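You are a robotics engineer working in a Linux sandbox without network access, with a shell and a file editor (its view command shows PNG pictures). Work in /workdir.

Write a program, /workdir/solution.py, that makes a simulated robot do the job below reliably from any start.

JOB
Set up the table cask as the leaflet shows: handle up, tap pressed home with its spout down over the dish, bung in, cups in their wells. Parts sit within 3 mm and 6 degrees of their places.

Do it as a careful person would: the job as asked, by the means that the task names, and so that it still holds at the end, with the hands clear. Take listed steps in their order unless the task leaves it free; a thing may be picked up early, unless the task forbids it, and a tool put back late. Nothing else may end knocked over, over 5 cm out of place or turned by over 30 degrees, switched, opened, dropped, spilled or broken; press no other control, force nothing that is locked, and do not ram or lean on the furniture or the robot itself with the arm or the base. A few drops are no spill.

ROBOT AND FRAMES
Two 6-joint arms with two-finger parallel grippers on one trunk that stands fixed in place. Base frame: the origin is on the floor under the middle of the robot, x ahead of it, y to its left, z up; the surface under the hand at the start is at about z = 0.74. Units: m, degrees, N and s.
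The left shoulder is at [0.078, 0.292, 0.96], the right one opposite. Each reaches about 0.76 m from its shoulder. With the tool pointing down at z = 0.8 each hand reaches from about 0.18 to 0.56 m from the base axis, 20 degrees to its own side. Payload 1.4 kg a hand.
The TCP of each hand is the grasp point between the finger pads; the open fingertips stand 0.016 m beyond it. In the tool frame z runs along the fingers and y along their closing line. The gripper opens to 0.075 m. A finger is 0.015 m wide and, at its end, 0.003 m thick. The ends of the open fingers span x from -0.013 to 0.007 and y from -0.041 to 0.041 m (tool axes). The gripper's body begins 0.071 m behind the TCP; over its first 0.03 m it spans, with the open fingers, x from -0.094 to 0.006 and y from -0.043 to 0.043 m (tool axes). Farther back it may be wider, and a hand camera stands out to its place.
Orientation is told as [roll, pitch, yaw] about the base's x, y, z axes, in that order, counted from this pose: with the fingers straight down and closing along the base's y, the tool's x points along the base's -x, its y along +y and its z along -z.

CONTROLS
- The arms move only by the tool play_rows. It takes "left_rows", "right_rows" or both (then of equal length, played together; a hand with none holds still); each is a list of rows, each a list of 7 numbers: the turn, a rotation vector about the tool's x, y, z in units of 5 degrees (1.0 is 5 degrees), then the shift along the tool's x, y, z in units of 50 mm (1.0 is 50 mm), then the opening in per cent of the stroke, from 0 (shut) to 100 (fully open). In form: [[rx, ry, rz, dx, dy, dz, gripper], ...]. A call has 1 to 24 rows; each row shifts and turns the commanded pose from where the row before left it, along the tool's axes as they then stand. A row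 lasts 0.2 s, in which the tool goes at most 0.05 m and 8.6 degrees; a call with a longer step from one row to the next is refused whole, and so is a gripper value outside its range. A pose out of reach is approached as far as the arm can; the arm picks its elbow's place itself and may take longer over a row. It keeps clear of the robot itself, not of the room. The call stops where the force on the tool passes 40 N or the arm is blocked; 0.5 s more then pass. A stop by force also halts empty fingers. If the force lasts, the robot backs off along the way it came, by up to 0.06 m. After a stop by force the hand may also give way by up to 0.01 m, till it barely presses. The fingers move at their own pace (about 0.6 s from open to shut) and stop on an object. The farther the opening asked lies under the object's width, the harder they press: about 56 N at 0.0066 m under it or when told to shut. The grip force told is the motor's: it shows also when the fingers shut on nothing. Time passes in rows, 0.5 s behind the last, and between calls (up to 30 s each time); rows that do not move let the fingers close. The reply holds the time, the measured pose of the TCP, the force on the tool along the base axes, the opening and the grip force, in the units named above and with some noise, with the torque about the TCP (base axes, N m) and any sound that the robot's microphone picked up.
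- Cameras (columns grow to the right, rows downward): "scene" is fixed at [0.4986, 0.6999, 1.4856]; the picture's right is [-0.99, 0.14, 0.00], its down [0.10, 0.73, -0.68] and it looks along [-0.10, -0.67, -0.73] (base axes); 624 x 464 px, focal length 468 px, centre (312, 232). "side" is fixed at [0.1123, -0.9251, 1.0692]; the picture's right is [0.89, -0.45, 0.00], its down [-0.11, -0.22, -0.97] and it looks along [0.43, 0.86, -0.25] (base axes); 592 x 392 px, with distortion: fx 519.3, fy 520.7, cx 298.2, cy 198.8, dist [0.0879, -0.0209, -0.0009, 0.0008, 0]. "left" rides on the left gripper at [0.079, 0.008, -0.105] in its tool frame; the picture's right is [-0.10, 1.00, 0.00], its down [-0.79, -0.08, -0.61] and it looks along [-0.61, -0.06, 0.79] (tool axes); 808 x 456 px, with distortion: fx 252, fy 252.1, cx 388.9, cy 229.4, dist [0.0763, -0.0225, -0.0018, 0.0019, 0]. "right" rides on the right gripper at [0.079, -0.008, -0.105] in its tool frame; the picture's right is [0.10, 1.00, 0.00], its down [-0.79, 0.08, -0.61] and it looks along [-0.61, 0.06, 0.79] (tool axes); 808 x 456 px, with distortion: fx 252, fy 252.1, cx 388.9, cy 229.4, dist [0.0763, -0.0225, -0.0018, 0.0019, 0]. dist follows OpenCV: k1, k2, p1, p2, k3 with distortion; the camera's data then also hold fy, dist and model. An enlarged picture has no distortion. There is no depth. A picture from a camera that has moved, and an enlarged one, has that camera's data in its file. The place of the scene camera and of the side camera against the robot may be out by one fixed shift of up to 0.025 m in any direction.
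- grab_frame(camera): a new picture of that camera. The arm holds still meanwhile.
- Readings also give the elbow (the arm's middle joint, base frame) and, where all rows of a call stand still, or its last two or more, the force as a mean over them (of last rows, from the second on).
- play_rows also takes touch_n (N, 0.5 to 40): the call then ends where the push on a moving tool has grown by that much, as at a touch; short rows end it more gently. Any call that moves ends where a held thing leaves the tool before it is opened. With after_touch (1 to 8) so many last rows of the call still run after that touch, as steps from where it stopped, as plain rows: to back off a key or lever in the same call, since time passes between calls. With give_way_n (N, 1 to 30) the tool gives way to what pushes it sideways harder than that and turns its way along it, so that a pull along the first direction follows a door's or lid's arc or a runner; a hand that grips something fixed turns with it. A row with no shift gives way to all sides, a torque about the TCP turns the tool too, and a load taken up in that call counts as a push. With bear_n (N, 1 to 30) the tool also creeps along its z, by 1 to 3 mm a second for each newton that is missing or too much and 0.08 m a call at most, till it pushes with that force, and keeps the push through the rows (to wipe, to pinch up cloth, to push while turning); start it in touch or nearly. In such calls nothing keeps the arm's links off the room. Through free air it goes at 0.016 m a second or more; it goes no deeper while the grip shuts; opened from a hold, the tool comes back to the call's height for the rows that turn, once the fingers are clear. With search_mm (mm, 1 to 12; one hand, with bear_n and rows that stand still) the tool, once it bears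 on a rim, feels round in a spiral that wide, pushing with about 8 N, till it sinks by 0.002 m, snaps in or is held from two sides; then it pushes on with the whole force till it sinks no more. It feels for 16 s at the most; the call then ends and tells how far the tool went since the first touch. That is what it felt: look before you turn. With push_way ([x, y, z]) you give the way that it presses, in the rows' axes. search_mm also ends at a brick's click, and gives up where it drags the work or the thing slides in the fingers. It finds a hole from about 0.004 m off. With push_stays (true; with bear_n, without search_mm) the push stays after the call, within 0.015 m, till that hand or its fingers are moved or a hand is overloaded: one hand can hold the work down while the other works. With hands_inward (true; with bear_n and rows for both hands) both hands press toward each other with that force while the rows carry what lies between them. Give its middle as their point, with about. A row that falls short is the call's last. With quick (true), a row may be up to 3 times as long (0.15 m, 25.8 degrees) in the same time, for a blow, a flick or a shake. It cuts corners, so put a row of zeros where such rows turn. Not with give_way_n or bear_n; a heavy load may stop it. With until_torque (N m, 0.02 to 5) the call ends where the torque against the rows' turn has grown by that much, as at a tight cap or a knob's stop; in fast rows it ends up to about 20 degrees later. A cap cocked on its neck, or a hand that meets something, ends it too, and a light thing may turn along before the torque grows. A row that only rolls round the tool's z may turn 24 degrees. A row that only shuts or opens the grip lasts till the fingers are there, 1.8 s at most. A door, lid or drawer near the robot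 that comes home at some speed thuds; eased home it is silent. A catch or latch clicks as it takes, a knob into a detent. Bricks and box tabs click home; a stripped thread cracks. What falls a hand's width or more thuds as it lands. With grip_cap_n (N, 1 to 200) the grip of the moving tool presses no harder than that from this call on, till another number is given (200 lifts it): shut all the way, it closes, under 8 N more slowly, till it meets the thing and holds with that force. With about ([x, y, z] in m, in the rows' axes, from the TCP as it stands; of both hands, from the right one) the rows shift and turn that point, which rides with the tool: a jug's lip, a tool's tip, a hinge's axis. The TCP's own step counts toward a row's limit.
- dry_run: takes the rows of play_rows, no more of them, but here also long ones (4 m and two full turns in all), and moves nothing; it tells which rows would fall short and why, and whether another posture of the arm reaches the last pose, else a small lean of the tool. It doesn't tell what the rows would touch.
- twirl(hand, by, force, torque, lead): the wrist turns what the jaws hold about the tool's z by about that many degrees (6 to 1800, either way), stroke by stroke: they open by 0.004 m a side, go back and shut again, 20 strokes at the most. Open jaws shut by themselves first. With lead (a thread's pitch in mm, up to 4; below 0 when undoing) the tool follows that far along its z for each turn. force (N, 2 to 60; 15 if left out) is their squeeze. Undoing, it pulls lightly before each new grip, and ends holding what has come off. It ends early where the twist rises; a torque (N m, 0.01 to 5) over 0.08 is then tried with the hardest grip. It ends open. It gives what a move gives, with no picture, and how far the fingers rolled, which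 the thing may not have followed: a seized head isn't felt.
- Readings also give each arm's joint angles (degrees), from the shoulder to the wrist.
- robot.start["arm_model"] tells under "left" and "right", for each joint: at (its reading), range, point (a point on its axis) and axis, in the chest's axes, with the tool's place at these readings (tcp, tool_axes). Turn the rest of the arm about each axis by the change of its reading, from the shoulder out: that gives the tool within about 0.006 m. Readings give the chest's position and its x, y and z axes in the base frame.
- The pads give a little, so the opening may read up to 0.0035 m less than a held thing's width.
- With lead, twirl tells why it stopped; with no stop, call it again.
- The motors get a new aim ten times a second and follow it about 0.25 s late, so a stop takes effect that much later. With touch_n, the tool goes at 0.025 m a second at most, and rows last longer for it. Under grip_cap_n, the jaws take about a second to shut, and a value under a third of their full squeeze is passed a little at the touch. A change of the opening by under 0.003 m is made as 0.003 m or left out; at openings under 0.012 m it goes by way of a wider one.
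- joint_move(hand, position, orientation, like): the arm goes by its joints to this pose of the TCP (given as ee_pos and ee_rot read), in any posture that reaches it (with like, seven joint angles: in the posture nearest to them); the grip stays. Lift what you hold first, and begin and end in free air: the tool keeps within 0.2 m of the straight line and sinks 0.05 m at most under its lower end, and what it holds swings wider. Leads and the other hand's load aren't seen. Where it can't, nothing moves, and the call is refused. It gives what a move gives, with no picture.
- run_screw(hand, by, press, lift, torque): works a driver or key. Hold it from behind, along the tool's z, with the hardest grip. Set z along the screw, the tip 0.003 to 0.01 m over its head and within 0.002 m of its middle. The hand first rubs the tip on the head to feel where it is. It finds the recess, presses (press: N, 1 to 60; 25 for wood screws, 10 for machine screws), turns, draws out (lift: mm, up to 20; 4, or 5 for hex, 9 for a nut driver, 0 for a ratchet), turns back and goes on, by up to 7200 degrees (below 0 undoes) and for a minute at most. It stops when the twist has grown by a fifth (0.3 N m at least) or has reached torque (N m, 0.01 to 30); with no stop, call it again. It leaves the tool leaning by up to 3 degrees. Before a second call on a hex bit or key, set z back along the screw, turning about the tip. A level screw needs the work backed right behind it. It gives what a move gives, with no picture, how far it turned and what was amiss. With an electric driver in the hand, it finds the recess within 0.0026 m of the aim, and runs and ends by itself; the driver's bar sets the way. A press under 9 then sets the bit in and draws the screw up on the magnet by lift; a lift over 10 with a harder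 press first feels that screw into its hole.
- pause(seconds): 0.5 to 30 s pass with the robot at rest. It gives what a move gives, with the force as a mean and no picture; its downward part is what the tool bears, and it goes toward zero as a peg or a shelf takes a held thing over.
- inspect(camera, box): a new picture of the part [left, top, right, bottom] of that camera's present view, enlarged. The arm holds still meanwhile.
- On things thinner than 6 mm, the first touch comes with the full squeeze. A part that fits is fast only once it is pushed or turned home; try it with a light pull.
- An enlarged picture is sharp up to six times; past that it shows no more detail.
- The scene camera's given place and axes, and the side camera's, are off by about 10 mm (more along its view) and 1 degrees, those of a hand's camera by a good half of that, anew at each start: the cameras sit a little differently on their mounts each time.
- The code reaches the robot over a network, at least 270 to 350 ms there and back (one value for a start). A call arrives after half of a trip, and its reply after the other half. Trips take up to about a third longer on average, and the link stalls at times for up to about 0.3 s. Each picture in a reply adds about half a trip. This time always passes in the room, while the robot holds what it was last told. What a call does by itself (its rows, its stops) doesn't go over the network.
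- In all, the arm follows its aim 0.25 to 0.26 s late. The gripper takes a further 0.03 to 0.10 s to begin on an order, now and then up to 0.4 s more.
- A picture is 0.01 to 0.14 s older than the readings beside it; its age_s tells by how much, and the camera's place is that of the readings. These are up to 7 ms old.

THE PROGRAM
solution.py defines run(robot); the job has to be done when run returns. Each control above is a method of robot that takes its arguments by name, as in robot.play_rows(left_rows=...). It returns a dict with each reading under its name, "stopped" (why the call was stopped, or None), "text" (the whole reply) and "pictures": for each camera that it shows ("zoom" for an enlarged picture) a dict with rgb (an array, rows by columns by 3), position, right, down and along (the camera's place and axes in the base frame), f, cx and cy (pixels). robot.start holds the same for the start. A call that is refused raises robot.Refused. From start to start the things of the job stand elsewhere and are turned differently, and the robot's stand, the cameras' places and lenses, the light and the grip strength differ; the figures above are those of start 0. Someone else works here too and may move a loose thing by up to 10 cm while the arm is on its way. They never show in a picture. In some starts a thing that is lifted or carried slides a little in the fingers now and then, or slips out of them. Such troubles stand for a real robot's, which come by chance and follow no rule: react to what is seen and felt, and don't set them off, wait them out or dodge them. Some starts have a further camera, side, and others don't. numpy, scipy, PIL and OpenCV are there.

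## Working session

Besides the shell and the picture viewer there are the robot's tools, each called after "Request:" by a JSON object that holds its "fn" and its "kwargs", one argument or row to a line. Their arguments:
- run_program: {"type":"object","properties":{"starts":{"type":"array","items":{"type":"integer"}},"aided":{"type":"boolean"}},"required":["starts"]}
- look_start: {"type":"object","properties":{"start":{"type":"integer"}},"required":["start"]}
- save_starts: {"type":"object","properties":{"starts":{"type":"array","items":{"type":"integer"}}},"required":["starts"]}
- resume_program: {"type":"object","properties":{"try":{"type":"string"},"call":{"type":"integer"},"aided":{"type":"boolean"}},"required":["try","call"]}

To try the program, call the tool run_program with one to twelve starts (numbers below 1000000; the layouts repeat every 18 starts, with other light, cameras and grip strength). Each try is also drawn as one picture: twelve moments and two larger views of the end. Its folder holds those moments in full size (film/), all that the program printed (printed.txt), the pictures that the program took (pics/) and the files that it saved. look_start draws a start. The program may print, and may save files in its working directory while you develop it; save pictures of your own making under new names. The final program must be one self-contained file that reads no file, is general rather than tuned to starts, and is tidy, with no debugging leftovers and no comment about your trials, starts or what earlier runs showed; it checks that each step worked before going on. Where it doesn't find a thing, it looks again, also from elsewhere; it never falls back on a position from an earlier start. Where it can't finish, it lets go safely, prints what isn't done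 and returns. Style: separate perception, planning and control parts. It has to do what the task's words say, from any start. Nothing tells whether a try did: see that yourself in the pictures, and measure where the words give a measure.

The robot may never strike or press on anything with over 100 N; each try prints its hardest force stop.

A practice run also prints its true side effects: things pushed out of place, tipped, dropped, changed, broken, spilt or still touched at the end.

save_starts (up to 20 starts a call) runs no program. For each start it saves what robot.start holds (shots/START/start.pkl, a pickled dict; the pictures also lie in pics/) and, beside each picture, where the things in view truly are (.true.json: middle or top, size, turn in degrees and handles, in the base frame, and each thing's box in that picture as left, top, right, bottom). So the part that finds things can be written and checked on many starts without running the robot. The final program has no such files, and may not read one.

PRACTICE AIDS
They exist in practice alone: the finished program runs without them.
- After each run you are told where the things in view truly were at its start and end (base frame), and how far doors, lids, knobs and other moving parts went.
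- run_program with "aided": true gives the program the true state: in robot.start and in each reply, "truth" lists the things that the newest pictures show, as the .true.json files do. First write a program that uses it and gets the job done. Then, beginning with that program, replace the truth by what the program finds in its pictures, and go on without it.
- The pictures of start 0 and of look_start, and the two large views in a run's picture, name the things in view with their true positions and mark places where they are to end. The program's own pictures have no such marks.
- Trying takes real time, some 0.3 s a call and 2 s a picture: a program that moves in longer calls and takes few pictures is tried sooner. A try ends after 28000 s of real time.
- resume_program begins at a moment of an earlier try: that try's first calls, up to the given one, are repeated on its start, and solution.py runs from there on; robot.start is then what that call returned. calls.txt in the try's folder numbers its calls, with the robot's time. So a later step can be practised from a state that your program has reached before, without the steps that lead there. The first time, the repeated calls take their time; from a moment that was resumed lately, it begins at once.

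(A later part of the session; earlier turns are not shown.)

Request:
{"fn": "run_program", "kwargs": {
  "starts": [20,21,22,6,7,8,9,10,11,13,14,16],
  "aided": true
}}

```text
start 20: the program did not end by itself; ended at 3568 s after 1425 calls; force stops 0; side effects: none; picture: runs/025_start20/film.png
truly, at the start (base frame, m): cask plinth middle [0.475, -0.004, 0.752], turned -89.0 degrees; cask saddle middle [0.613, 0.218, 0.789], turned -91.0 degrees; cask saddle middle [0.672, 0.216, 0.789], turned -91.0 degrees; table cask middle [0.576, -0.275, 0.816], turned 95.0 degrees; wooden bung middle [0.53, 0.199, 0.754], turned -88.0 degrees; drip dish middle [0.591, 0.381, 0.751], turned -110.0 degrees; tasting cup middle [0.31, -0.344, 0.763], turned 157.0 degrees; tasting cup middle [0.569, -0.394, 0.763], turned -133.0 degrees; tasting cup middle [0.396, -0.329, 0.763], turned -109.0 degrees; tasting cup middle [0.414, -0.24, 0.763], turned -106.0 degrees; brass tap middle [0.483, 0.415, 0.749], turned 22.0 degrees; tap block middle [0.45, 0.23, 0.75], turned -90.0 degrees
truly, at the end (base frame, m): cask plinth middle [0.476, -0.004, 0.752], turned -89.0 degrees; cask saddle middle [0.552, -0.003, 0.796], turned -90.0 degrees; cask saddle middle [0.469, -0.004, 0.796], turned -90.0 degrees; table cask middle [0.298, -0.264, 0.809], turned -165.0 degrees; wooden bung middle [0.53, 0.199, 0.754], turned -88.0 degrees; drip dish middle [0.402, -0.004, 0.764], turned -155.0 degrees; tasting cup middle [0.298, -0.377, 0.763], turned 165.0 degrees; tasting cup middle [0.524, 0.095, 0.776], turned -71.0 degrees; tasting cup middle [0.359, -0.246, 0.759], turned 24.0 degrees; tasting cup middle [0.526, -0.101, 0.776], turned -24.0 degrees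; brass tap middle [0.255, -0.187, 0.765], turned -165.0 degrees; tap block middle [0.45, 0.23, 0.75], turned -90.0 degrees; saddle rack middle [0.614, 0.216, 0.748], turned -70.0 degrees; leaflet middle [0.799, -0.075, 0.873], turned -90.0 degrees
truly, parts that move: sixth red game bead slides from 0 (shut) to 228 (open) mm: 0 at the start, 0 to 0 on the way, 0 at the end; sixth cream game bead slides from 0 (shut) to 228 (open) mm: 0 at the start, 0 to 0 on the way, 0 at the end; fifth red game bead slides from 0 (shut) to 228 (open) mm: 0 at the start, 0 to 0 on the way, 0 at the end; fifth cream game bead slides from 0 (shut) to 228 (open) mm: 0 at the start, 0 to 0 on the way, 0 at the end
47 survey missing [] off:  cask saddle 9 cask saddle 9 wooden bung 8 drip dish 9 brass tap 9 tap block 8
79 towed saddle rack [-1.6 36.7 22.9] got [-2.9 32.1 21.6]
728 tap True at 34 N drift 12

start 21: the program ran to its end; ended at 2611 s after 1184 calls; force stops 0; side effects: none; picture: runs/025_start21/film.png
truly, at the start (base frame, m): cask plinth middle [0.556, -0.056, 0.752], turned -87.0 degrees; cask saddle middle [0.528, 0.23, 0.789], turned -83.0 degrees; cask saddle middle [0.588, 0.238, 0.789], turned -83.0 degrees; table cask middle [0.513, -0.279, 0.816], turned -89.0 degrees; wooden bung middle [0.403, 0.31, 0.754], turned -130.0 degrees; drip dish middle [0.308, 0.125, 0.751], turned -149.0 degrees; tasting cup middle [0.306, -0.052, 0.763], turned -44.0 degrees; tasting cup middle [0.391, -0.094, 0.763], turned 152.0 degrees; tasting cup middle [0.619, -0.455, 0.763], turned -151.0 degrees; tasting cup middle [0.342, -0.36, 0.763], turned -163.0 degrees; brass tap middle [0.464, 0.417, 0.749], turned 33.0 degrees; tap block middle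 [0.45, 0.18, 0.75], turned -90.0 degrees; saddle rack middle [0.558, 0.234, 0.748], turned -83.0 degrees
truly, at the end (base frame, m): cask plinth middle [0.562, -0.071, 0.752], turned -79.0 degrees; cask saddle middle [0.637, -0.056, 0.796], turned -79.0 degrees; cask saddle middle [0.555, -0.072, 0.796], turned -79.0 degrees; table cask middle [0.589, -0.065, 0.883], turned -79.0 degrees; wooden bung middle [0.403, 0.31, 0.754], turned -130.0 degrees; drip dish middle [0.489, -0.085, 0.764], turned 180.0 degrees; tasting cup middle [0.306, -0.052, 0.763], turned -44.0 degrees; tasting cup middle [0.391, -0.094, 0.763], turned 152.0 degrees; tasting cup middle [0.619, -0.455, 0.763], turned -151.0 degrees; tasting cup middle [0.342, -0.36, 0.763], turned -163.0 degrees; brass tap middle [0.464, 0.417, 0.749], turned 33.0 degrees
truly, parts that move: sixth cream game bead slides from 0 (shut) to 228 (open) mm: 0 at the start, 0 to 0 on the way, 0 at the end; fifth red game bead slides from 0 (shut) to 228 (open) mm: 0 at the start, 0 to 0 on the way, 0 at the end
50 survey missing [] off:  brass tap 9
87 towed plinth [-0.9  0.7 11.9] got [14.2  3.7  8.1]
Not in place: tap, bung, cup, cup, cup, cup
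1184 errors sad 0.3/0.2 sad 0.3/0.2 dis 1.1/0.3 cas 1.8/0.3 tap 510.7/127.5 bun 467.0/0.6 cup 247.8/0.2 cup 240.1/0.2 cup 171.4/0.2 cup 160.1/0.2 troubles 91 t 2610 real 3306

start 22: the program ran to its end; ended at 1786 s after 764 calls; force stops 0; side effects: none; picture: runs/025_start22/film.png
truly, at the start (base frame, m): cask plinth middle [0.475, 0.111, 0.752], turned -88.0 degrees; cask saddle middle [0.546, 0.322, 0.789], turned -88.0 degrees; cask saddle middle [0.606, 0.324, 0.789], turned -88.0 degrees; table cask middle [0.487, -0.355, 0.816], turned -170.0 degrees; wooden bung middle [0.662, 0.451, 0.754], turned 48.0 degrees; drip dish middle [0.371, 0.382, 0.751], turned -53.0 degrees; tasting cup middle [0.53, -0.2, 0.763], turned -94.0 degrees; tasting cup middle [0.276, -0.125, 0.763], turned -11.0 degrees; tasting cup middle [0.438, -0.175, 0.763], turned 110.0 degrees; tasting cup middle [0.623, -0.1, 0.763], turned 138.0 degrees; brass tap middle [0.653, 0.116, 0.749], turned -8.0 degrees; tap block middle [0.45, 0.33, 0.75], turned -90.0 degrees; saddle rack middle [0.576, 0.323, 0.748], turned -88.0 degrees
truly, at the end (base frame, m): cask plinth middle [0.475, 0.111, 0.752], turned -88.0 degrees; cask saddle middle [0.552, 0.113, 0.796], turned 91.0 degrees; cask saddle middle [0.468, 0.111, 0.796], turned 92.0 degrees; table cask middle [0.504, 0.112, 0.883], turned -88.0 degrees; wooden bung middle [0.547, 0.114, 0.93], turned 57.0 degrees; drip dish middle [0.401, 0.109, 0.764], turned 155.0 degrees; tasting cup middle [0.432, 0.207, 0.776], turned -98.0 degrees; tasting cup middle [0.437, 0.012, 0.776], turned 78.0 degrees; tasting cup middle [0.522, 0.21, 0.776], turned 106.0 degrees; tasting cup middle [0.527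, 0.014, 0.776], turned 159.0 degrees; brass tap middle [0.413, 0.109, 0.843], turned -88.0 degrees
truly, parts that move: sixth cream game bead slides from 0 (shut) to 228 (open) mm: 0 at the start, 0 to 0 on the way, 0 at the end; sixth red game bead slides from 0 (shut) to 228 (open) mm: 0 at the start, 0 to 0 on the way, 0 at the end; fifth cream game bead slides from 0 (shut) to 228 (open) mm: 0 at the start, 0 to 0 on the way, 0 at the end; fifth red game bead slides from 0 (shut) to 228 (open) mm: 0 at the start, 0 to 0 on the way, 0 at the end
58 survey missing [] off:  cask plinth 10 cask saddle 9 cask saddle 8 table cask 14 drip dish 9 tasting cup 13 tasting cup 12 tasting cup 13 tasting cup 12 brass tap 10 tap block 9 saddle rack 8
87 towed saddle rack [  0.9  20.8 -11.9] got [-0.2 15.7 -9.5]
454 tap True at 25 N drift 0
The cask is set up.
764 errors sad 0.5/0.5 sad 0.7/0.4 dis 1.1/0.3 cas 0.7/0.1 tap 0.3/0.6 bun 0.8/0.1 cup 1.1/1.7 cup 0.6/0.3 cup 0.8/0.3 cup 0.9/0.7 troubles 2 t 1786 real 2789

start 6: the program ran to its end; ended at 1669 s after 799 calls; force stops 0; side effects: none; picture: runs/025_start6/film.png
truly, at the start (base frame, m): cask plinth middle [0.57, 0.164, 0.752], turned -93.0 degrees; cask saddle middle [0.595, 0.38, 0.789], turned -90.0 degrees; cask saddle middle [0.655, 0.38, 0.789], turned -90.0 degrees; table cask middle [0.635, -0.127, 0.816], turned 85.0 degrees; wooden bung middle [0.39, 0.339, 0.754], turned -132.0 degrees; drip dish middle [0.478, 0.545, 0.751], turned -121.0 degrees; tasting cup middle [0.355, 0.169, 0.763], turned -112.0 degrees; tasting cup middle [0.558, -0.278, 0.763], turned -3.0 degrees; tasting cup middle [0.477, -0.135, 0.763], turned -16.0 degrees; tasting cup middle [0.298,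 -0.14, 0.763], turned -113.0 degrees; brass tap middle [0.417, 0.438, 0.749], turned 170.0 degrees; tap block middle [0.5, 0.38, 0.75], turned -90.0 degrees; saddle rack middle [0.625, 0.38, 0.748], turned -90.0 degrees
truly, at the end (base frame, m): cask plinth middle [0.545, 0.13, 0.752], turned -77.0 degrees; cask saddle middle [0.62, 0.147, 0.796], turned 103.0 degrees; cask saddle middle [0.538, 0.128, 0.796], turned 103.0 degrees; table cask middle [0.572, 0.136, 0.883], turned -77.0 degrees; wooden bung middle [0.615, 0.146, 0.93], turned -98.0 degrees; drip dish middle [0.473, 0.113, 0.764], turned -163.0 degrees; tasting cup middle [0.571, 0.237, 0.776], turned -87.0 degrees; tasting cup middle [0.527, 0.024, 0.776], turned 40.0 degrees; tasting cup middle [0.614, 0.045, 0.776], turned -3.0 degrees; tasting cup middle [0.483, 0.217, 0.776], turned -89.0 degrees; brass tap middle [0.483, 0.116, 0.844], turned -77.0 degrees
truly, parts that move: sixth red game bead slides from 0 (shut) to 228 (open) mm: 0 at the start, 0 to 0 on the way, 0 at the end; sixth cream game bead slides from 0 (shut) to 228 (open) mm: 0 at the start, 0 to 0 on the way, 0 at the end; fifth red game bead slides from 0 (shut) to 228 (open) mm: 0 at the start, 0 to 0 on the way, 0 at the end; fifth cream game bead slides from 0 (shut) to 228 (open) mm: 0 at the start, 0 to 0 on the way, 0 at the end
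50 survey missing [] off: 
86 towed plinth [ 29.2 -26.1  18. ] got [ 35.5 -23.7  16.3]
114 towed saddle rack [ -1.    1.1 -23. ] got [  2.3  -0.3 -22.6]
454 tap True at 31 N drift 4
The cask is set up.
799 errors sad 0.4/0.1 sad 0.6/0.1 dis 1.0/0.3 cas 0.9/0.3 tap 0.3/0.7 bun 0.8/0.4 cup 1.3/0.1 cup 1.0/0.1 cup 1.3/0.2 cup 0.6/0.2 troubles 1 t 1669 real 2992

start 7: the program ran to its end; ended at 1582 s after 681 calls; force stops 0; side effects: none; picture: runs/025_start7/film.png
truly, at the start (base frame, m): cask plinth middle [0.477, 0.088, 0.752], turned -177.0 degrees; cask saddle middle [0.578, 0.303, 0.789], turned -92.0 degrees; cask saddle middle [0.638, 0.301, 0.789], turned -92.0 degrees; table cask middle [0.624, -0.105, 0.816], turned -90.0 degrees; wooden bung middle [0.488, 0.452, 0.754], turned 164.0 degrees; drip dish middle [0.384, 0.403, 0.751], turned -9.0 degrees; tasting cup middle [0.507, -0.195, 0.763], turned -7.0 degrees; tasting cup middle [0.419, -0.106, 0.763], turned 161.0 degrees; tasting cup middle [0.658, -0.218, 0.763], turned -63.0 degrees; tasting cup middle [0.688, 0.006, 0.763], turned 33.0 degrees; brass tap middle [0.329, 0.277, 0.749], turned 167.0 degrees; tap block middle [0.5, 0.33, 0.75], turned -90.0 degrees; saddle rack middle [0.608, 0.302, 0.748], turned -92.0 degrees
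truly, at the end (base frame, m): cask plinth middle [0.466, 0.102, 0.752], turned 169.0 degrees; cask saddle middle [0.459, 0.061, 0.77], turned 169.0 degrees; cask saddle middle [0.467, 0.108, 0.796], turned 169.0 degrees; table cask middle [0.584, -0.421, 0.816], turned -145.0 degrees; wooden bung middle [0.488, 0.452, 0.754], turned 164.0 degrees; drip dish middle [0.479, 0.174, 0.764], turned -4.0 degrees; tasting cup middle [0.36, 0.07, 0.776], turned 28.0 degrees; tasting cup middle [0.568, 0.123, 0.776], turned 49.0 degrees; tasting cup middle [0.376, 0.158, 0.776], turned -18.0 degrees; tasting cup middle [0.552, 0.034, 0.776], turned 16.0 degrees; brass tap middle [0.329, 0.277, 0.749], turned 167.0 degrees
truly, parts that move: fifth cream game bead slides from 0 (shut) to 228 (open) mm: 0 at the start, 0 to 0 on the way, 0 at the end; fifth red game bead slides from 0 (shut) to 228 (open) mm: 0 at the start, 0 to 0 on the way, 0 at the end
73 survey missing [] off:  cask plinth 15 cask saddle 17 cask saddle 16 table cask 13 wooden bung 18 drip dish 17 tasting cup 12 tasting cup 13 tasting cup 13 tasting cup 15 brass tap 15 tap block 17 saddle rack 17
109 towed plinth [ 19.1  -0.8 -18. ] got [ 11.9 -12.6 -13.2]
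136 towed saddle rack [-16.9  -1.2 -23. ] got [-17.8  -2.7 -23.7]
Not in place: saddle, cask, tap, bung
681 errors sad 44.2/90.1 sad 0.2/0.8 dis 1.3/0.1 cas 514.5/98.7 tap 723.9/92.8 bun 921.3/90.0 cup 0.8/0.1 cup 0.6/0.2 cup 0.9/0.1 cup 0.9/0.4 troubles 9 t 1582 real 3093

start 8: the program ran to its end; ended at 3722 s after 1537 calls; force stops 0; side effects: none; picture: runs/025_start8/film.png
truly, at the start (base frame, m): cask plinth middle [0.479, -0.049, 0.752], turned -88.0 degrees; cask saddle middle [0.532, 0.185, 0.789], turned -89.0 degrees; cask saddle middle [0.592, 0.186, 0.789], turned -89.0 degrees; table cask middle [0.596, -0.266, 0.816], turned -100.0 degrees; wooden bung middle [0.385, 0.118, 0.754], turned -160.0 degrees; drip dish middle [0.376, 0.321, 0.751], turned -23.0 degrees; tasting cup middle [0.398, -0.375, 0.763], turned 139.0 degrees; tasting cup middle [0.658, -0.394, 0.763], turned 53.0 degrees; tasting cup middle [0.483, -0.379, 0.763], turned -13.0 degrees; tasting cup middle [0.478, -0.229, 0.763], turned 176.0 degrees; brass tap middle [0.662, 0.023, 0.749], turned -90.0 degrees; tap block middle [0.45, 0.18, 0.75], turned -90.0 degrees; saddle rack middle [0.562, 0.186, 0.748], turned -89.0 degrees
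truly, at the end (base frame, m): cask plinth middle [0.479, -0.049, 0.752], turned -88.0 degrees; cask saddle middle [0.557, -0.047, 0.796], turned -88.0 degrees; cask saddle middle [0.472, -0.049, 0.796], turned -88.0 degrees; table cask middle [0.508, -0.048, 0.883], turned -88.0 degrees; wooden bung middle [0.551, -0.048, 0.93], turned 155.0 degrees; drip dish middle [0.406, -0.05, 0.764], turned -89.0 degrees; tasting cup middle [0.442, -0.148, 0.776], turned -136.0 degrees; tasting cup middle [0.436, 0.047, 0.776], turned 65.0 degrees; tasting cup middle [0.526, 0.052, 0.776], turned -32.0 degrees; tasting cup middle [0.531, -0.145, 0.776], turned -135.0 degrees; brass tap middle [0.417, -0.051, 0.843], turned -88.0 degrees
truly, parts that move: second red game bead slides from 0 (shut) to 228 (open) mm: 0 at the start, 0 to 0 on the way, 0 at the end
62 survey missing [] off: 
94 towed saddle rack [ 0.5 -2.2 18.1] got [ 2.3 -0.  17.8]
500 tap True at 25 N drift 3
Not in place: bung
1537 errors sad 1.1/0.5 sad 1.0/0.4 dis 0.9/0.2 cas 1.7/0.5 tap 0.1/0.4 bun 1.7/1.8 cup 0.5/0.1 cup 1.0/1.4 cup 0.7/0.1 cup 1.1/0.1 troubles 9 t 3722 real 5285

start 9: the program ran to its end; ended at 1439 s after 640 calls; force stops 0; side effects: none; picture: runs/025_start9/film.png
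truly, at the start (base frame, m): cask plinth middle [0.5, 0.06, 0.752], turned -90.0 degrees; cask saddle middle [0.547, 0.296, 0.789], turned -91.0 degrees; cask saddle middle [0.607, 0.296, 0.789], turned -91.0 degrees; table cask middle [0.599, -0.197, 0.816], turned -107.0 degrees; wooden bung middle [0.307, 0.221, 0.754], turned -87.0 degrees; drip dish middle [0.517, 0.45, 0.751], turned 42.0 degrees; tasting cup middle [0.576, -0.32, 0.763], turned -95.0 degrees; tasting cup middle [0.363, -0.176, 0.763], turned 69.0 degrees; tasting cup middle [0.47, -0.232, 0.763], turned -17.0 degrees; tasting cup middle [0.652, -0.046, 0.763], turned 74.0 degrees; brass tap middle [0.315, 0.094, 0.749], turned -45.0 degrees; tap block middle [0.45, 0.28, 0.75], turned -90.0 degrees; saddle rack middle [0.577, 0.296, 0.748], turned -91.0 degrees
truly, at the end (base frame, m): cask plinth middle [0.5, 0.06, 0.752], turned -90.0 degrees; cask saddle middle [0.577, 0.06, 0.796], turned 90.0 degrees; cask saddle middle [0.493, 0.06, 0.796], turned 90.0 degrees; table cask middle [0.529, 0.06, 0.883], turned -90.0 degrees; wooden bung middle [0.573, 0.061, 0.93], turned -4.0 degrees; drip dish middle [0.427, 0.06, 0.764], turned -24.0 degrees; tasting cup middle [0.459, 0.158, 0.776], turned -89.0 degrees; tasting cup middle [0.55, 0.158, 0.776], turned 76.0 degrees; tasting cup middle [0.46, -0.038, 0.776], turned 2.0 degrees; tasting cup middle [0.549, -0.038, 0.776], turned 92.0 degrees; brass tap middle [0.439, 0.06, 0.843], turned -90.0 degrees
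truly, parts that move: sixth cream game bead slides from 0 (shut) to 228 (open) mm: 0 at the start, 0 to 0 on the way, 0 at the end; sixth red game bead slides from 0 (shut) to 228 (open) mm: 0 at the start, 0 to 0 on the way, 0 at the end; fifth cream game bead slides from 0 (shut) to 228 (open) mm: 0 at the start, 0 to 0 on the way, 0 at the end
55 survey missing [] off: 
82 towed saddle rack [ 10.8  13.3 -18. ] got [ 10.   11.7 -15.5]
353 tap True at 19 N drift 6
The cask is set up.
640 errors sad 0.4/0.1 sad 0.7/0.3 dis 0.9/0.6 cas 0.9/0.2 tap 0.2/0.8 bun 0.6/0.1 cup 1.3/2.1 cup 0.4/0.1 cup 0.6/0.6 cup 1.0/0.6 troubles 0 t 1439 real 2495

start 10: the program ran to its end; ended at 1731 s after 796 calls; force stops 13, the hardest at 40 N; side effects: none; picture: runs/025_start10/film.png
truly, at the start (base frame, m): cask plinth middle [0.528, 0.112, 0.752], turned -175.0 degrees; cask saddle middle [0.535, 0.316, 0.789], turned -83.0 degrees; cask saddle middle [0.594, 0.323, 0.789], turned -83.0 degrees; table cask middle [0.535, -0.13, 0.816], turned -83.0 degrees; wooden bung middle [0.656, 0.334, 0.754], turned -107.0 degrees; drip dish middle [0.338, 0.429, 0.751], turned -129.0 degrees; tasting cup middle [0.366, -0.213, 0.763], turned -81.0 degrees; tasting cup middle [0.331, -0.112, 0.763], turned 93.0 degrees; tasting cup middle [0.327, 0.158, 0.763], turned 165.0 degrees; tasting cup middle [0.513, -0.297, 0.763], turned 107.0 degrees; brass tap middle [0.497, 0.472, 0.749], turned -124.0 degrees; tap block middle [0.45, 0.33, 0.75], turned -90.0 degrees
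truly, at the end (base frame, m): cask plinth middle [0.529, 0.081, 0.752], turned -160.0 degrees; cask saddle middle [0.555, 0.007, 0.796], turned 20.0 degrees; cask saddle middle [0.526, 0.088, 0.796], turned 20.0 degrees; table cask middle [0.539, 0.052, 0.883], turned -160.0 degrees; wooden bung middle [0.554, 0.012, 0.93], turned -159.0 degrees; drip dish middle [0.505, 0.15, 0.764], turned -64.0 degrees; tasting cup middle [0.455, 0.0, 0.776], turned -50.0 degrees; tasting cup middle [0.607, 0.151, 0.776], turned 115.0 degrees; tasting cup middle [0.423, 0.085, 0.776], turned 102.0 degrees; tasting cup middle [0.513, -0.297, 0.763], turned 107.0 degrees; brass tap middle [0.508, 0.138, 0.843], turned -160.0 degrees
46 survey missing [] off:  cask saddle 8 wooden bung 9 drip dish 9 tasting cup 8 brass tap 10 tap block 8
84 towed plinth [ 1.4 19.  18.1] got [ 0.4 32.8 14.9]
455 tap True at 28 N drift 2
Not in place: cup
796 errors sad 1.1/0.5 sad 0.8/0.2 dis 1.4/0.2 cas 1.1/0.2 tap 0.4/0.7 bun 0.3/0.2 cup 89.7/0.1 cup 0.7/0.1 cup 1.1/0.1 cup 0.8/0.2 troubles 18 t 1730 real 3011

start 11: the program ran to its end; ended at 3639 s after 1150 calls; force stops 0; side effects: cask barrel on the floor; picture: runs/025_start11/film.png
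truly, at the start (base frame, m): cask plinth middle [0.451, 0.183, 0.752], turned -180.0 degrees; cask saddle middle [0.534, 0.401, 0.789], turned -85.0 degrees; cask saddle middle [0.593, 0.406, 0.789], turned -85.0 degrees; table cask middle [0.577, -0.051, 0.816], turned -94.0 degrees; wooden bung middle [0.354, 0.506, 0.754], turned -81.0 degrees; drip dish middle [0.571, 0.549, 0.751], turned -71.0 degrees; tasting cup middle [0.54, -0.195, 0.763], turned 50.0 degrees; tasting cup middle [0.437, -0.083, 0.763], turned 89.0 degrees; tasting cup middle [0.42, -0.182, 0.763], turned 22.0 degrees; tasting cup middle [0.318, -0.098, 0.763], turned 92.0 degrees; brass tap middle [0.313, 0.437, 0.749], turned 139.0 degrees; tap block middle [0.45, 0.38, 0.75], turned -90.0 degrees; saddle rack middle [0.564, 0.404, 0.748], turned -85.0 degrees
truly, at the end (base frame, m): cask plinth middle [0.462, 0.184, 0.752], turned 171.0 degrees; cask saddle middle [0.462, 0.191, 0.796], turned 171.0 degrees; cask saddle middle [0.449, 0.108, 0.796], turned 171.0 degrees; table cask middle [-1.137, 1.357, 0.042], turned 178.0 degrees; wooden bung middle [0.354, 0.506, 0.754], turned -81.0 degrees; drip dish middle [0.472, 0.258, 0.764], turned -102.0 degrees; tasting cup middle [0.54, -0.195, 0.763], turned 50.0 degrees; tasting cup middle [0.437, -0.083, 0.763], turned 89.0 degrees; tasting cup middle [0.42, -0.182, 0.763], turned 22.0 degrees; tasting cup middle [0.318, -0.098, 0.763], turned 92.0 degrees; brass tap middle [0.313, 0.437, 0.749], turned 139.0 degrees
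54 survey missing [] off:  tasting cup 8
92 towed plinth [ -1.2  -1.2 -12. ] got [-11.3  -1.8  -8.8]
121 towed saddle rack [ -0.6  -0.1 -23.1] got [ -1.5   0.2 -23. ]
Not in place: cask, tap, bung, cup, cup, cup, cup
1150 errors sad 0.3/0.2 sad 0.4/0.3 dis 1.2/0.2 cas 475.6/69.5 tap 388.5/78.3 bun 359.8/68.9 cup 318.8/0.5 cup 233.2/0.5 cup 328.2/0.5 cup 245.8/0.5 troubles 28 t 3639 real 8550

start 13: the program ran to its end; ended at 1642 s after 700 calls; force stops 0; side effects: none; picture: runs/025_start13/film.png
truly, at the start (base frame, m): cask plinth middle [0.503, 0.014, 0.752], turned -94.0 degrees; cask saddle middle [0.545, 0.23, 0.789], turned -90.0 degrees; cask saddle middle [0.605, 0.23, 0.789], turned -90.0 degrees; table cask middle [0.486, -0.217, 0.816], turned 95.0 degrees; wooden bung middle [0.301, 0.183, 0.754], turned -6.0 degrees; drip dish middle [0.532, 0.389, 0.751], turned -158.0 degrees; tasting cup middle [0.358, -0.349, 0.763], turned -92.0 degrees; tasting cup middle [0.452, -0.359, 0.763], turned 91.0 degrees; tasting cup middle [0.517, -0.383, 0.763], turned 2.0 degrees; tasting cup middle [0.312, -0.133, 0.763], turned -166.0 degrees; brass tap middle [0.302, -0.005, 0.749], turned -85.0 degrees; tap block middle [0.45, 0.23, 0.75], turned -90.0 degrees; saddle rack middle [0.575, 0.23, 0.748], turned -90.0 degrees
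truly, at the end (base frame, m): cask plinth middle [0.503, 0.014, 0.752], turned -94.0 degrees; cask saddle middle [0.58, 0.009, 0.796], turned -94.0 degrees; cask saddle middle [0.496, 0.015, 0.796], turned -94.0 degrees; table cask middle [0.532, 0.012, 0.883], turned -94.0 degrees; wooden bung middle [0.576, 0.009, 0.93], turned -55.0 degrees; drip dish middle [0.43, 0.019, 0.764], turned 138.0 degrees; tasting cup middle [0.469, 0.114, 0.776], turned -32.0 degrees; tasting cup middle [0.547, -0.088, 0.776], turned 175.0 degrees; tasting cup middle [0.456, -0.082, 0.776], turned 58.0 degrees; tasting cup middle [0.559, 0.109, 0.776], turned -153.0 degrees; brass tap middle [0.442, 0.019, 0.843], turned -94.0 degrees
52 survey missing [] off: 
79 towed saddle rack [-0.3 19.  12. ] got [-0.9 17.  10.3]
440 tap True at 22 N drift 1
The cask is set up.
700 errors sad 0.8/0.1 sad 0.8/0.4 dis 1.2/0.2 cas 0.2/0.8 tap 0.3/0.3 bun 0.4/0.1 cup 0.6/0.1 cup 1.1/0.1 cup 0.4/0.2 cup 1.0/0.1 troubles 1 t 1642 real 2483

start 14: the program ran to its end; ended at 4934 s after 1776 calls; force stops 0; side effects: cask barrel on the floor; picture: runs/025_start14/film.png
truly, at the start (base frame, m): cask plinth middle [0.541, 0.08, 0.752], turned -1.0 degrees; cask saddle middle [0.529, 0.318, 0.789], turned -96.0 degrees; cask saddle middle [0.589, 0.312, 0.789], turned -96.0 degrees; table cask middle [0.598, -0.143, 0.816], turned 92.0 degrees; wooden bung middle [0.341, -0.05, 0.754], turned -31.0 degrees; drip dish middle [0.327, 0.216, 0.751], turned -77.0 degrees; tasting cup middle [0.511, -0.274, 0.763], turned -146.0 degrees; tasting cup middle [0.605, -0.376, 0.763], turned 151.0 degrees; tasting cup middle [0.287, -0.251, 0.763], turned 136.0 degrees;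 tasting cup middle [0.354, -0.109, 0.763], turned 88.0 degrees; brass tap middle [0.288, 0.1, 0.749], turned 176.0 degrees; tap block middle [0.45, 0.28, 0.75], turned -90.0 degrees; saddle rack middle [0.559, 0.315, 0.748], turned -96.0 degrees
truly, at the end (base frame, m): cask plinth middle [0.506, 0.062, 0.752], turned 18.0 degrees; cask saddle middle [0.483, 0.135, 0.796], turned -162.0 degrees; cask saddle middle [0.508, 0.055, 0.796], turned 18.0 degrees; table cask middle [0.3, -1.816, 0.042], turned -68.0 degrees; wooden bung middle [0.341, -0.05, 0.754], turned -31.0 degrees; drip dish middle [0.528, -0.007, 0.764], turned -29.0 degrees; tasting cup middle [0.611, 0.053, 0.776], turned -84.0 degrees; tasting cup middle [0.425, -0.006, 0.776], turned -154.0 degrees; tasting cup middle [0.397, 0.08, 0.776], turned -168.0 degrees; tasting cup middle [0.584, 0.14, 0.776], turned 126.0 degrees; brass tap middle [0.288, 0.1, 0.749], turned 176.0 degrees
truly, parts that move: sixth red game bead slides from 0 (shut) to 228 (open) mm: 0 at the start, 0 to 0 on the way, 0 at the end; fifth cream game bead slides from 0 (shut) to 228 (open) mm: 0 at the start, 0 to 0 on the way, 0 at the end; fifth red game bead slides from 0 (shut) to 228 (open) mm: 0 at the start, 0 to 0 on the way, 0 at the end; fourth cream game bead slides from 0 (shut) to 228 (open) mm: 0 at the start, 0 to 0 on the way, 0 at the end; sixth cream game bead slides from 0 (shut) to 228 (open) mm: 0 at the start, 0 to 0 on the way, 0 at the end
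56 survey missing [] off:  cask plinth 13 cask saddle 12 cask saddle 12 table cask 15 wooden bung 13 drip dish 11 tasting cup 15 tasting cup 16 tasting cup 14 tasting cup 14 brass tap 12 tap block 12 saddle rack 12
94 towed plinth [-38.   -0.2  23. ] got [-34.7 -18.6  18.4]
121 towed saddle rack [ 0.2  0.9 23.1] got [-3.1  2.3 22.4]
Not in place: cask, tap, bung
1776 errors sad 0.6/0.2 sad 0.4/0.1 dis 1.3/0.2 cas 503.0/100.9 tap 581.5/176.2 bun 345.6/90.9 cup 0.6/0.1 cup 0.3/0.1 cup 0.4/0.2 cup 0.5/0.1 troubles 7 t 4934 real 7697

start 16: the program ran to its end; ended at 1808 s after 775 calls; force stops 0; side effects: none; picture: runs/025_start16/film.png
truly, at the start (base frame, m): cask plinth middle [0.451, 0.114, 0.752], turned -94.0 degrees; cask saddle middle [0.58, 0.358, 0.789], turned -97.0 degrees; cask saddle middle [0.64, 0.35, 0.789], turned -97.0 degrees; table cask middle [0.614, -0.116, 0.816], turned -106.0 degrees; wooden bung middle [0.399, 0.423, 0.754], turned 104.0 degrees; drip dish middle [0.577, 0.495, 0.751], turned -78.0 degrees; tasting cup middle [0.567, -0.302, 0.763], turned -164.0 degrees; tasting cup middle [0.316, -0.094, 0.763], turned 142.0 degrees; tasting cup middle [0.415, -0.077, 0.763], turned -15.0 degrees; tasting cup middle [0.441, -0.254, 0.763], turned -29.0 degrees; brass tap middle [0.443, 0.535, 0.749], turned 98.0 degrees; tap block middle [0.45, 0.33, 0.75], turned -90.0 degrees; saddle rack middle [0.61, 0.354, 0.748], turned -97.0 degrees
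truly, at the end (base frame, m): cask plinth middle [0.451, 0.114, 0.752], turned -94.0 degrees; cask saddle middle [0.528, 0.108, 0.796], turned 86.0 degrees; cask saddle middle [0.444, 0.115, 0.796], turned 86.0 degrees; table cask middle [0.481, 0.112, 0.883], turned -94.0 degrees; wooden bung middle [0.524, 0.108, 0.93], turned 53.0 degrees; drip dish middle [0.378, 0.12, 0.764], turned -135.0 degrees; tasting cup middle [0.404, 0.019, 0.776], turned -116.0 degrees; tasting cup middle [0.493, 0.012, 0.776], turned 116.0 degrees; tasting cup middle [0.508, 0.208, 0.776], turned -25.0 degrees; tasting cup middle [0.419, 0.214, 0.776], turned -20.0 degrees; brass tap middle [0.39, 0.119, 0.843], turned -94.0 degrees
truly, parts that move: sixth red game bead slides from 0 (shut) to 228 (open) mm: 0 at the start, 0 to 0 on the way, 0 at the end; sixth cream game bead slides from 0 (shut) to 228 (open) mm: 0 at the start, 0 to 0 on the way, 0 at the end; fifth red game bead slides from 0 (shut) to 228 (open) mm: 0 at the start, 0 to 0 on the way, 0 at the end; fifth cream game bead slides from 0 (shut) to 228 (open) mm: 0 at the start, 0 to 0 on the way, 0 at the end; fourth red game bead slides from 0 (shut) to 228 (open) mm: 0 at the start, 0 to 0 on the way, 0 at the end; fourth cream game bead slides from 0 (shut) to 228 (open) mm: 0 at the start, 0 to 0 on the way, 0 at the end; third red game bead slides from 0 (shut) to 228 (open) mm: 0 at the start, 0 to 0 on the way, 0 at the end
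56 survey missing [] off:  cask plinth 14 cask saddle 17 cask saddle 18 table cask 15 wooden bung 17 drip dish 18 tasting cup 14 tasting cup 14 tasting cup 14 tasting cup 13 brass tap 18 tap block 17 saddle rack 18
88 towed saddle rack [  0.8  -0.1 -18. ] got [  3.   -2.5 -17.5]
446 tap True at 31 N drift 3
The cask is set up.
775 errors sad 0.5/0.4 sad 0.3/0.2 dis 1.0/0.1 cas 0.5/0.1 tap 0.2/1.7 bun 0.7/1.4 cup 0.7/0.3 cup 0.4/0.2 cup 0.8/0.3 cup 0.7/0.2 troubles 1 t 1808 real 2811
```

```bash
cd /workdir && ls runs | tail -20 && wc -l src/*
```

```text
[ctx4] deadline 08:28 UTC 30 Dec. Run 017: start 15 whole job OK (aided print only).
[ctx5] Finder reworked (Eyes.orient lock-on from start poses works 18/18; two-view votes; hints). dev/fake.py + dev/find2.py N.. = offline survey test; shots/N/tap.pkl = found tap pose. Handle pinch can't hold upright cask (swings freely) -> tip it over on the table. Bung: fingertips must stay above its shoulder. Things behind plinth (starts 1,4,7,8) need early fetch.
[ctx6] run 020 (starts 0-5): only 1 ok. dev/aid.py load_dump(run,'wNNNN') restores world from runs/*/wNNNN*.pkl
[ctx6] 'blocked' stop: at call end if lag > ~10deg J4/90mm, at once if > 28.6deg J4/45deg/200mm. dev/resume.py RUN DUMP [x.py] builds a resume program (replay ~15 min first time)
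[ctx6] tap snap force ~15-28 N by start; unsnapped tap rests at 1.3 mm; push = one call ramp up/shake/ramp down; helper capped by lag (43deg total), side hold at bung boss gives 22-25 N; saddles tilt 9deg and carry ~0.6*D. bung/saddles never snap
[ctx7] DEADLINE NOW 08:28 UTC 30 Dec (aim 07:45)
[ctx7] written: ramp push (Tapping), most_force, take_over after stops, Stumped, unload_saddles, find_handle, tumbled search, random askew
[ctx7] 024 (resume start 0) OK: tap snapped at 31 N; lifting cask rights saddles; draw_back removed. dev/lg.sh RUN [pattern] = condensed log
020_start2
020_start3
020_start4
020_start5
021_start0
022_start0
023_start0
024_start0
025_start10
025_start11
025_start13
025_start14
025_start16
025_start20
025_start21
025_start22
025_start6
025_start7
025_start8
025_start9
   119 src/00_head.py
   147 src/05_mesh.py
   140 src/10_shapes.py
   120 src/20_robot.py
   260 src/30_edges.py
   378 src/40_world.py
   153 src/45_eyes.py
   278 src/50_finder.py
   146 src/60_space.py
   203 src/62_grasps.py
    61 src/63_seats.py
   259 src/64_plan.py
    89 src/66_tow.py
   268 src/70_arm.py
   287 src/74_hands.py
   238 src/80_job.py
  3146 total
```

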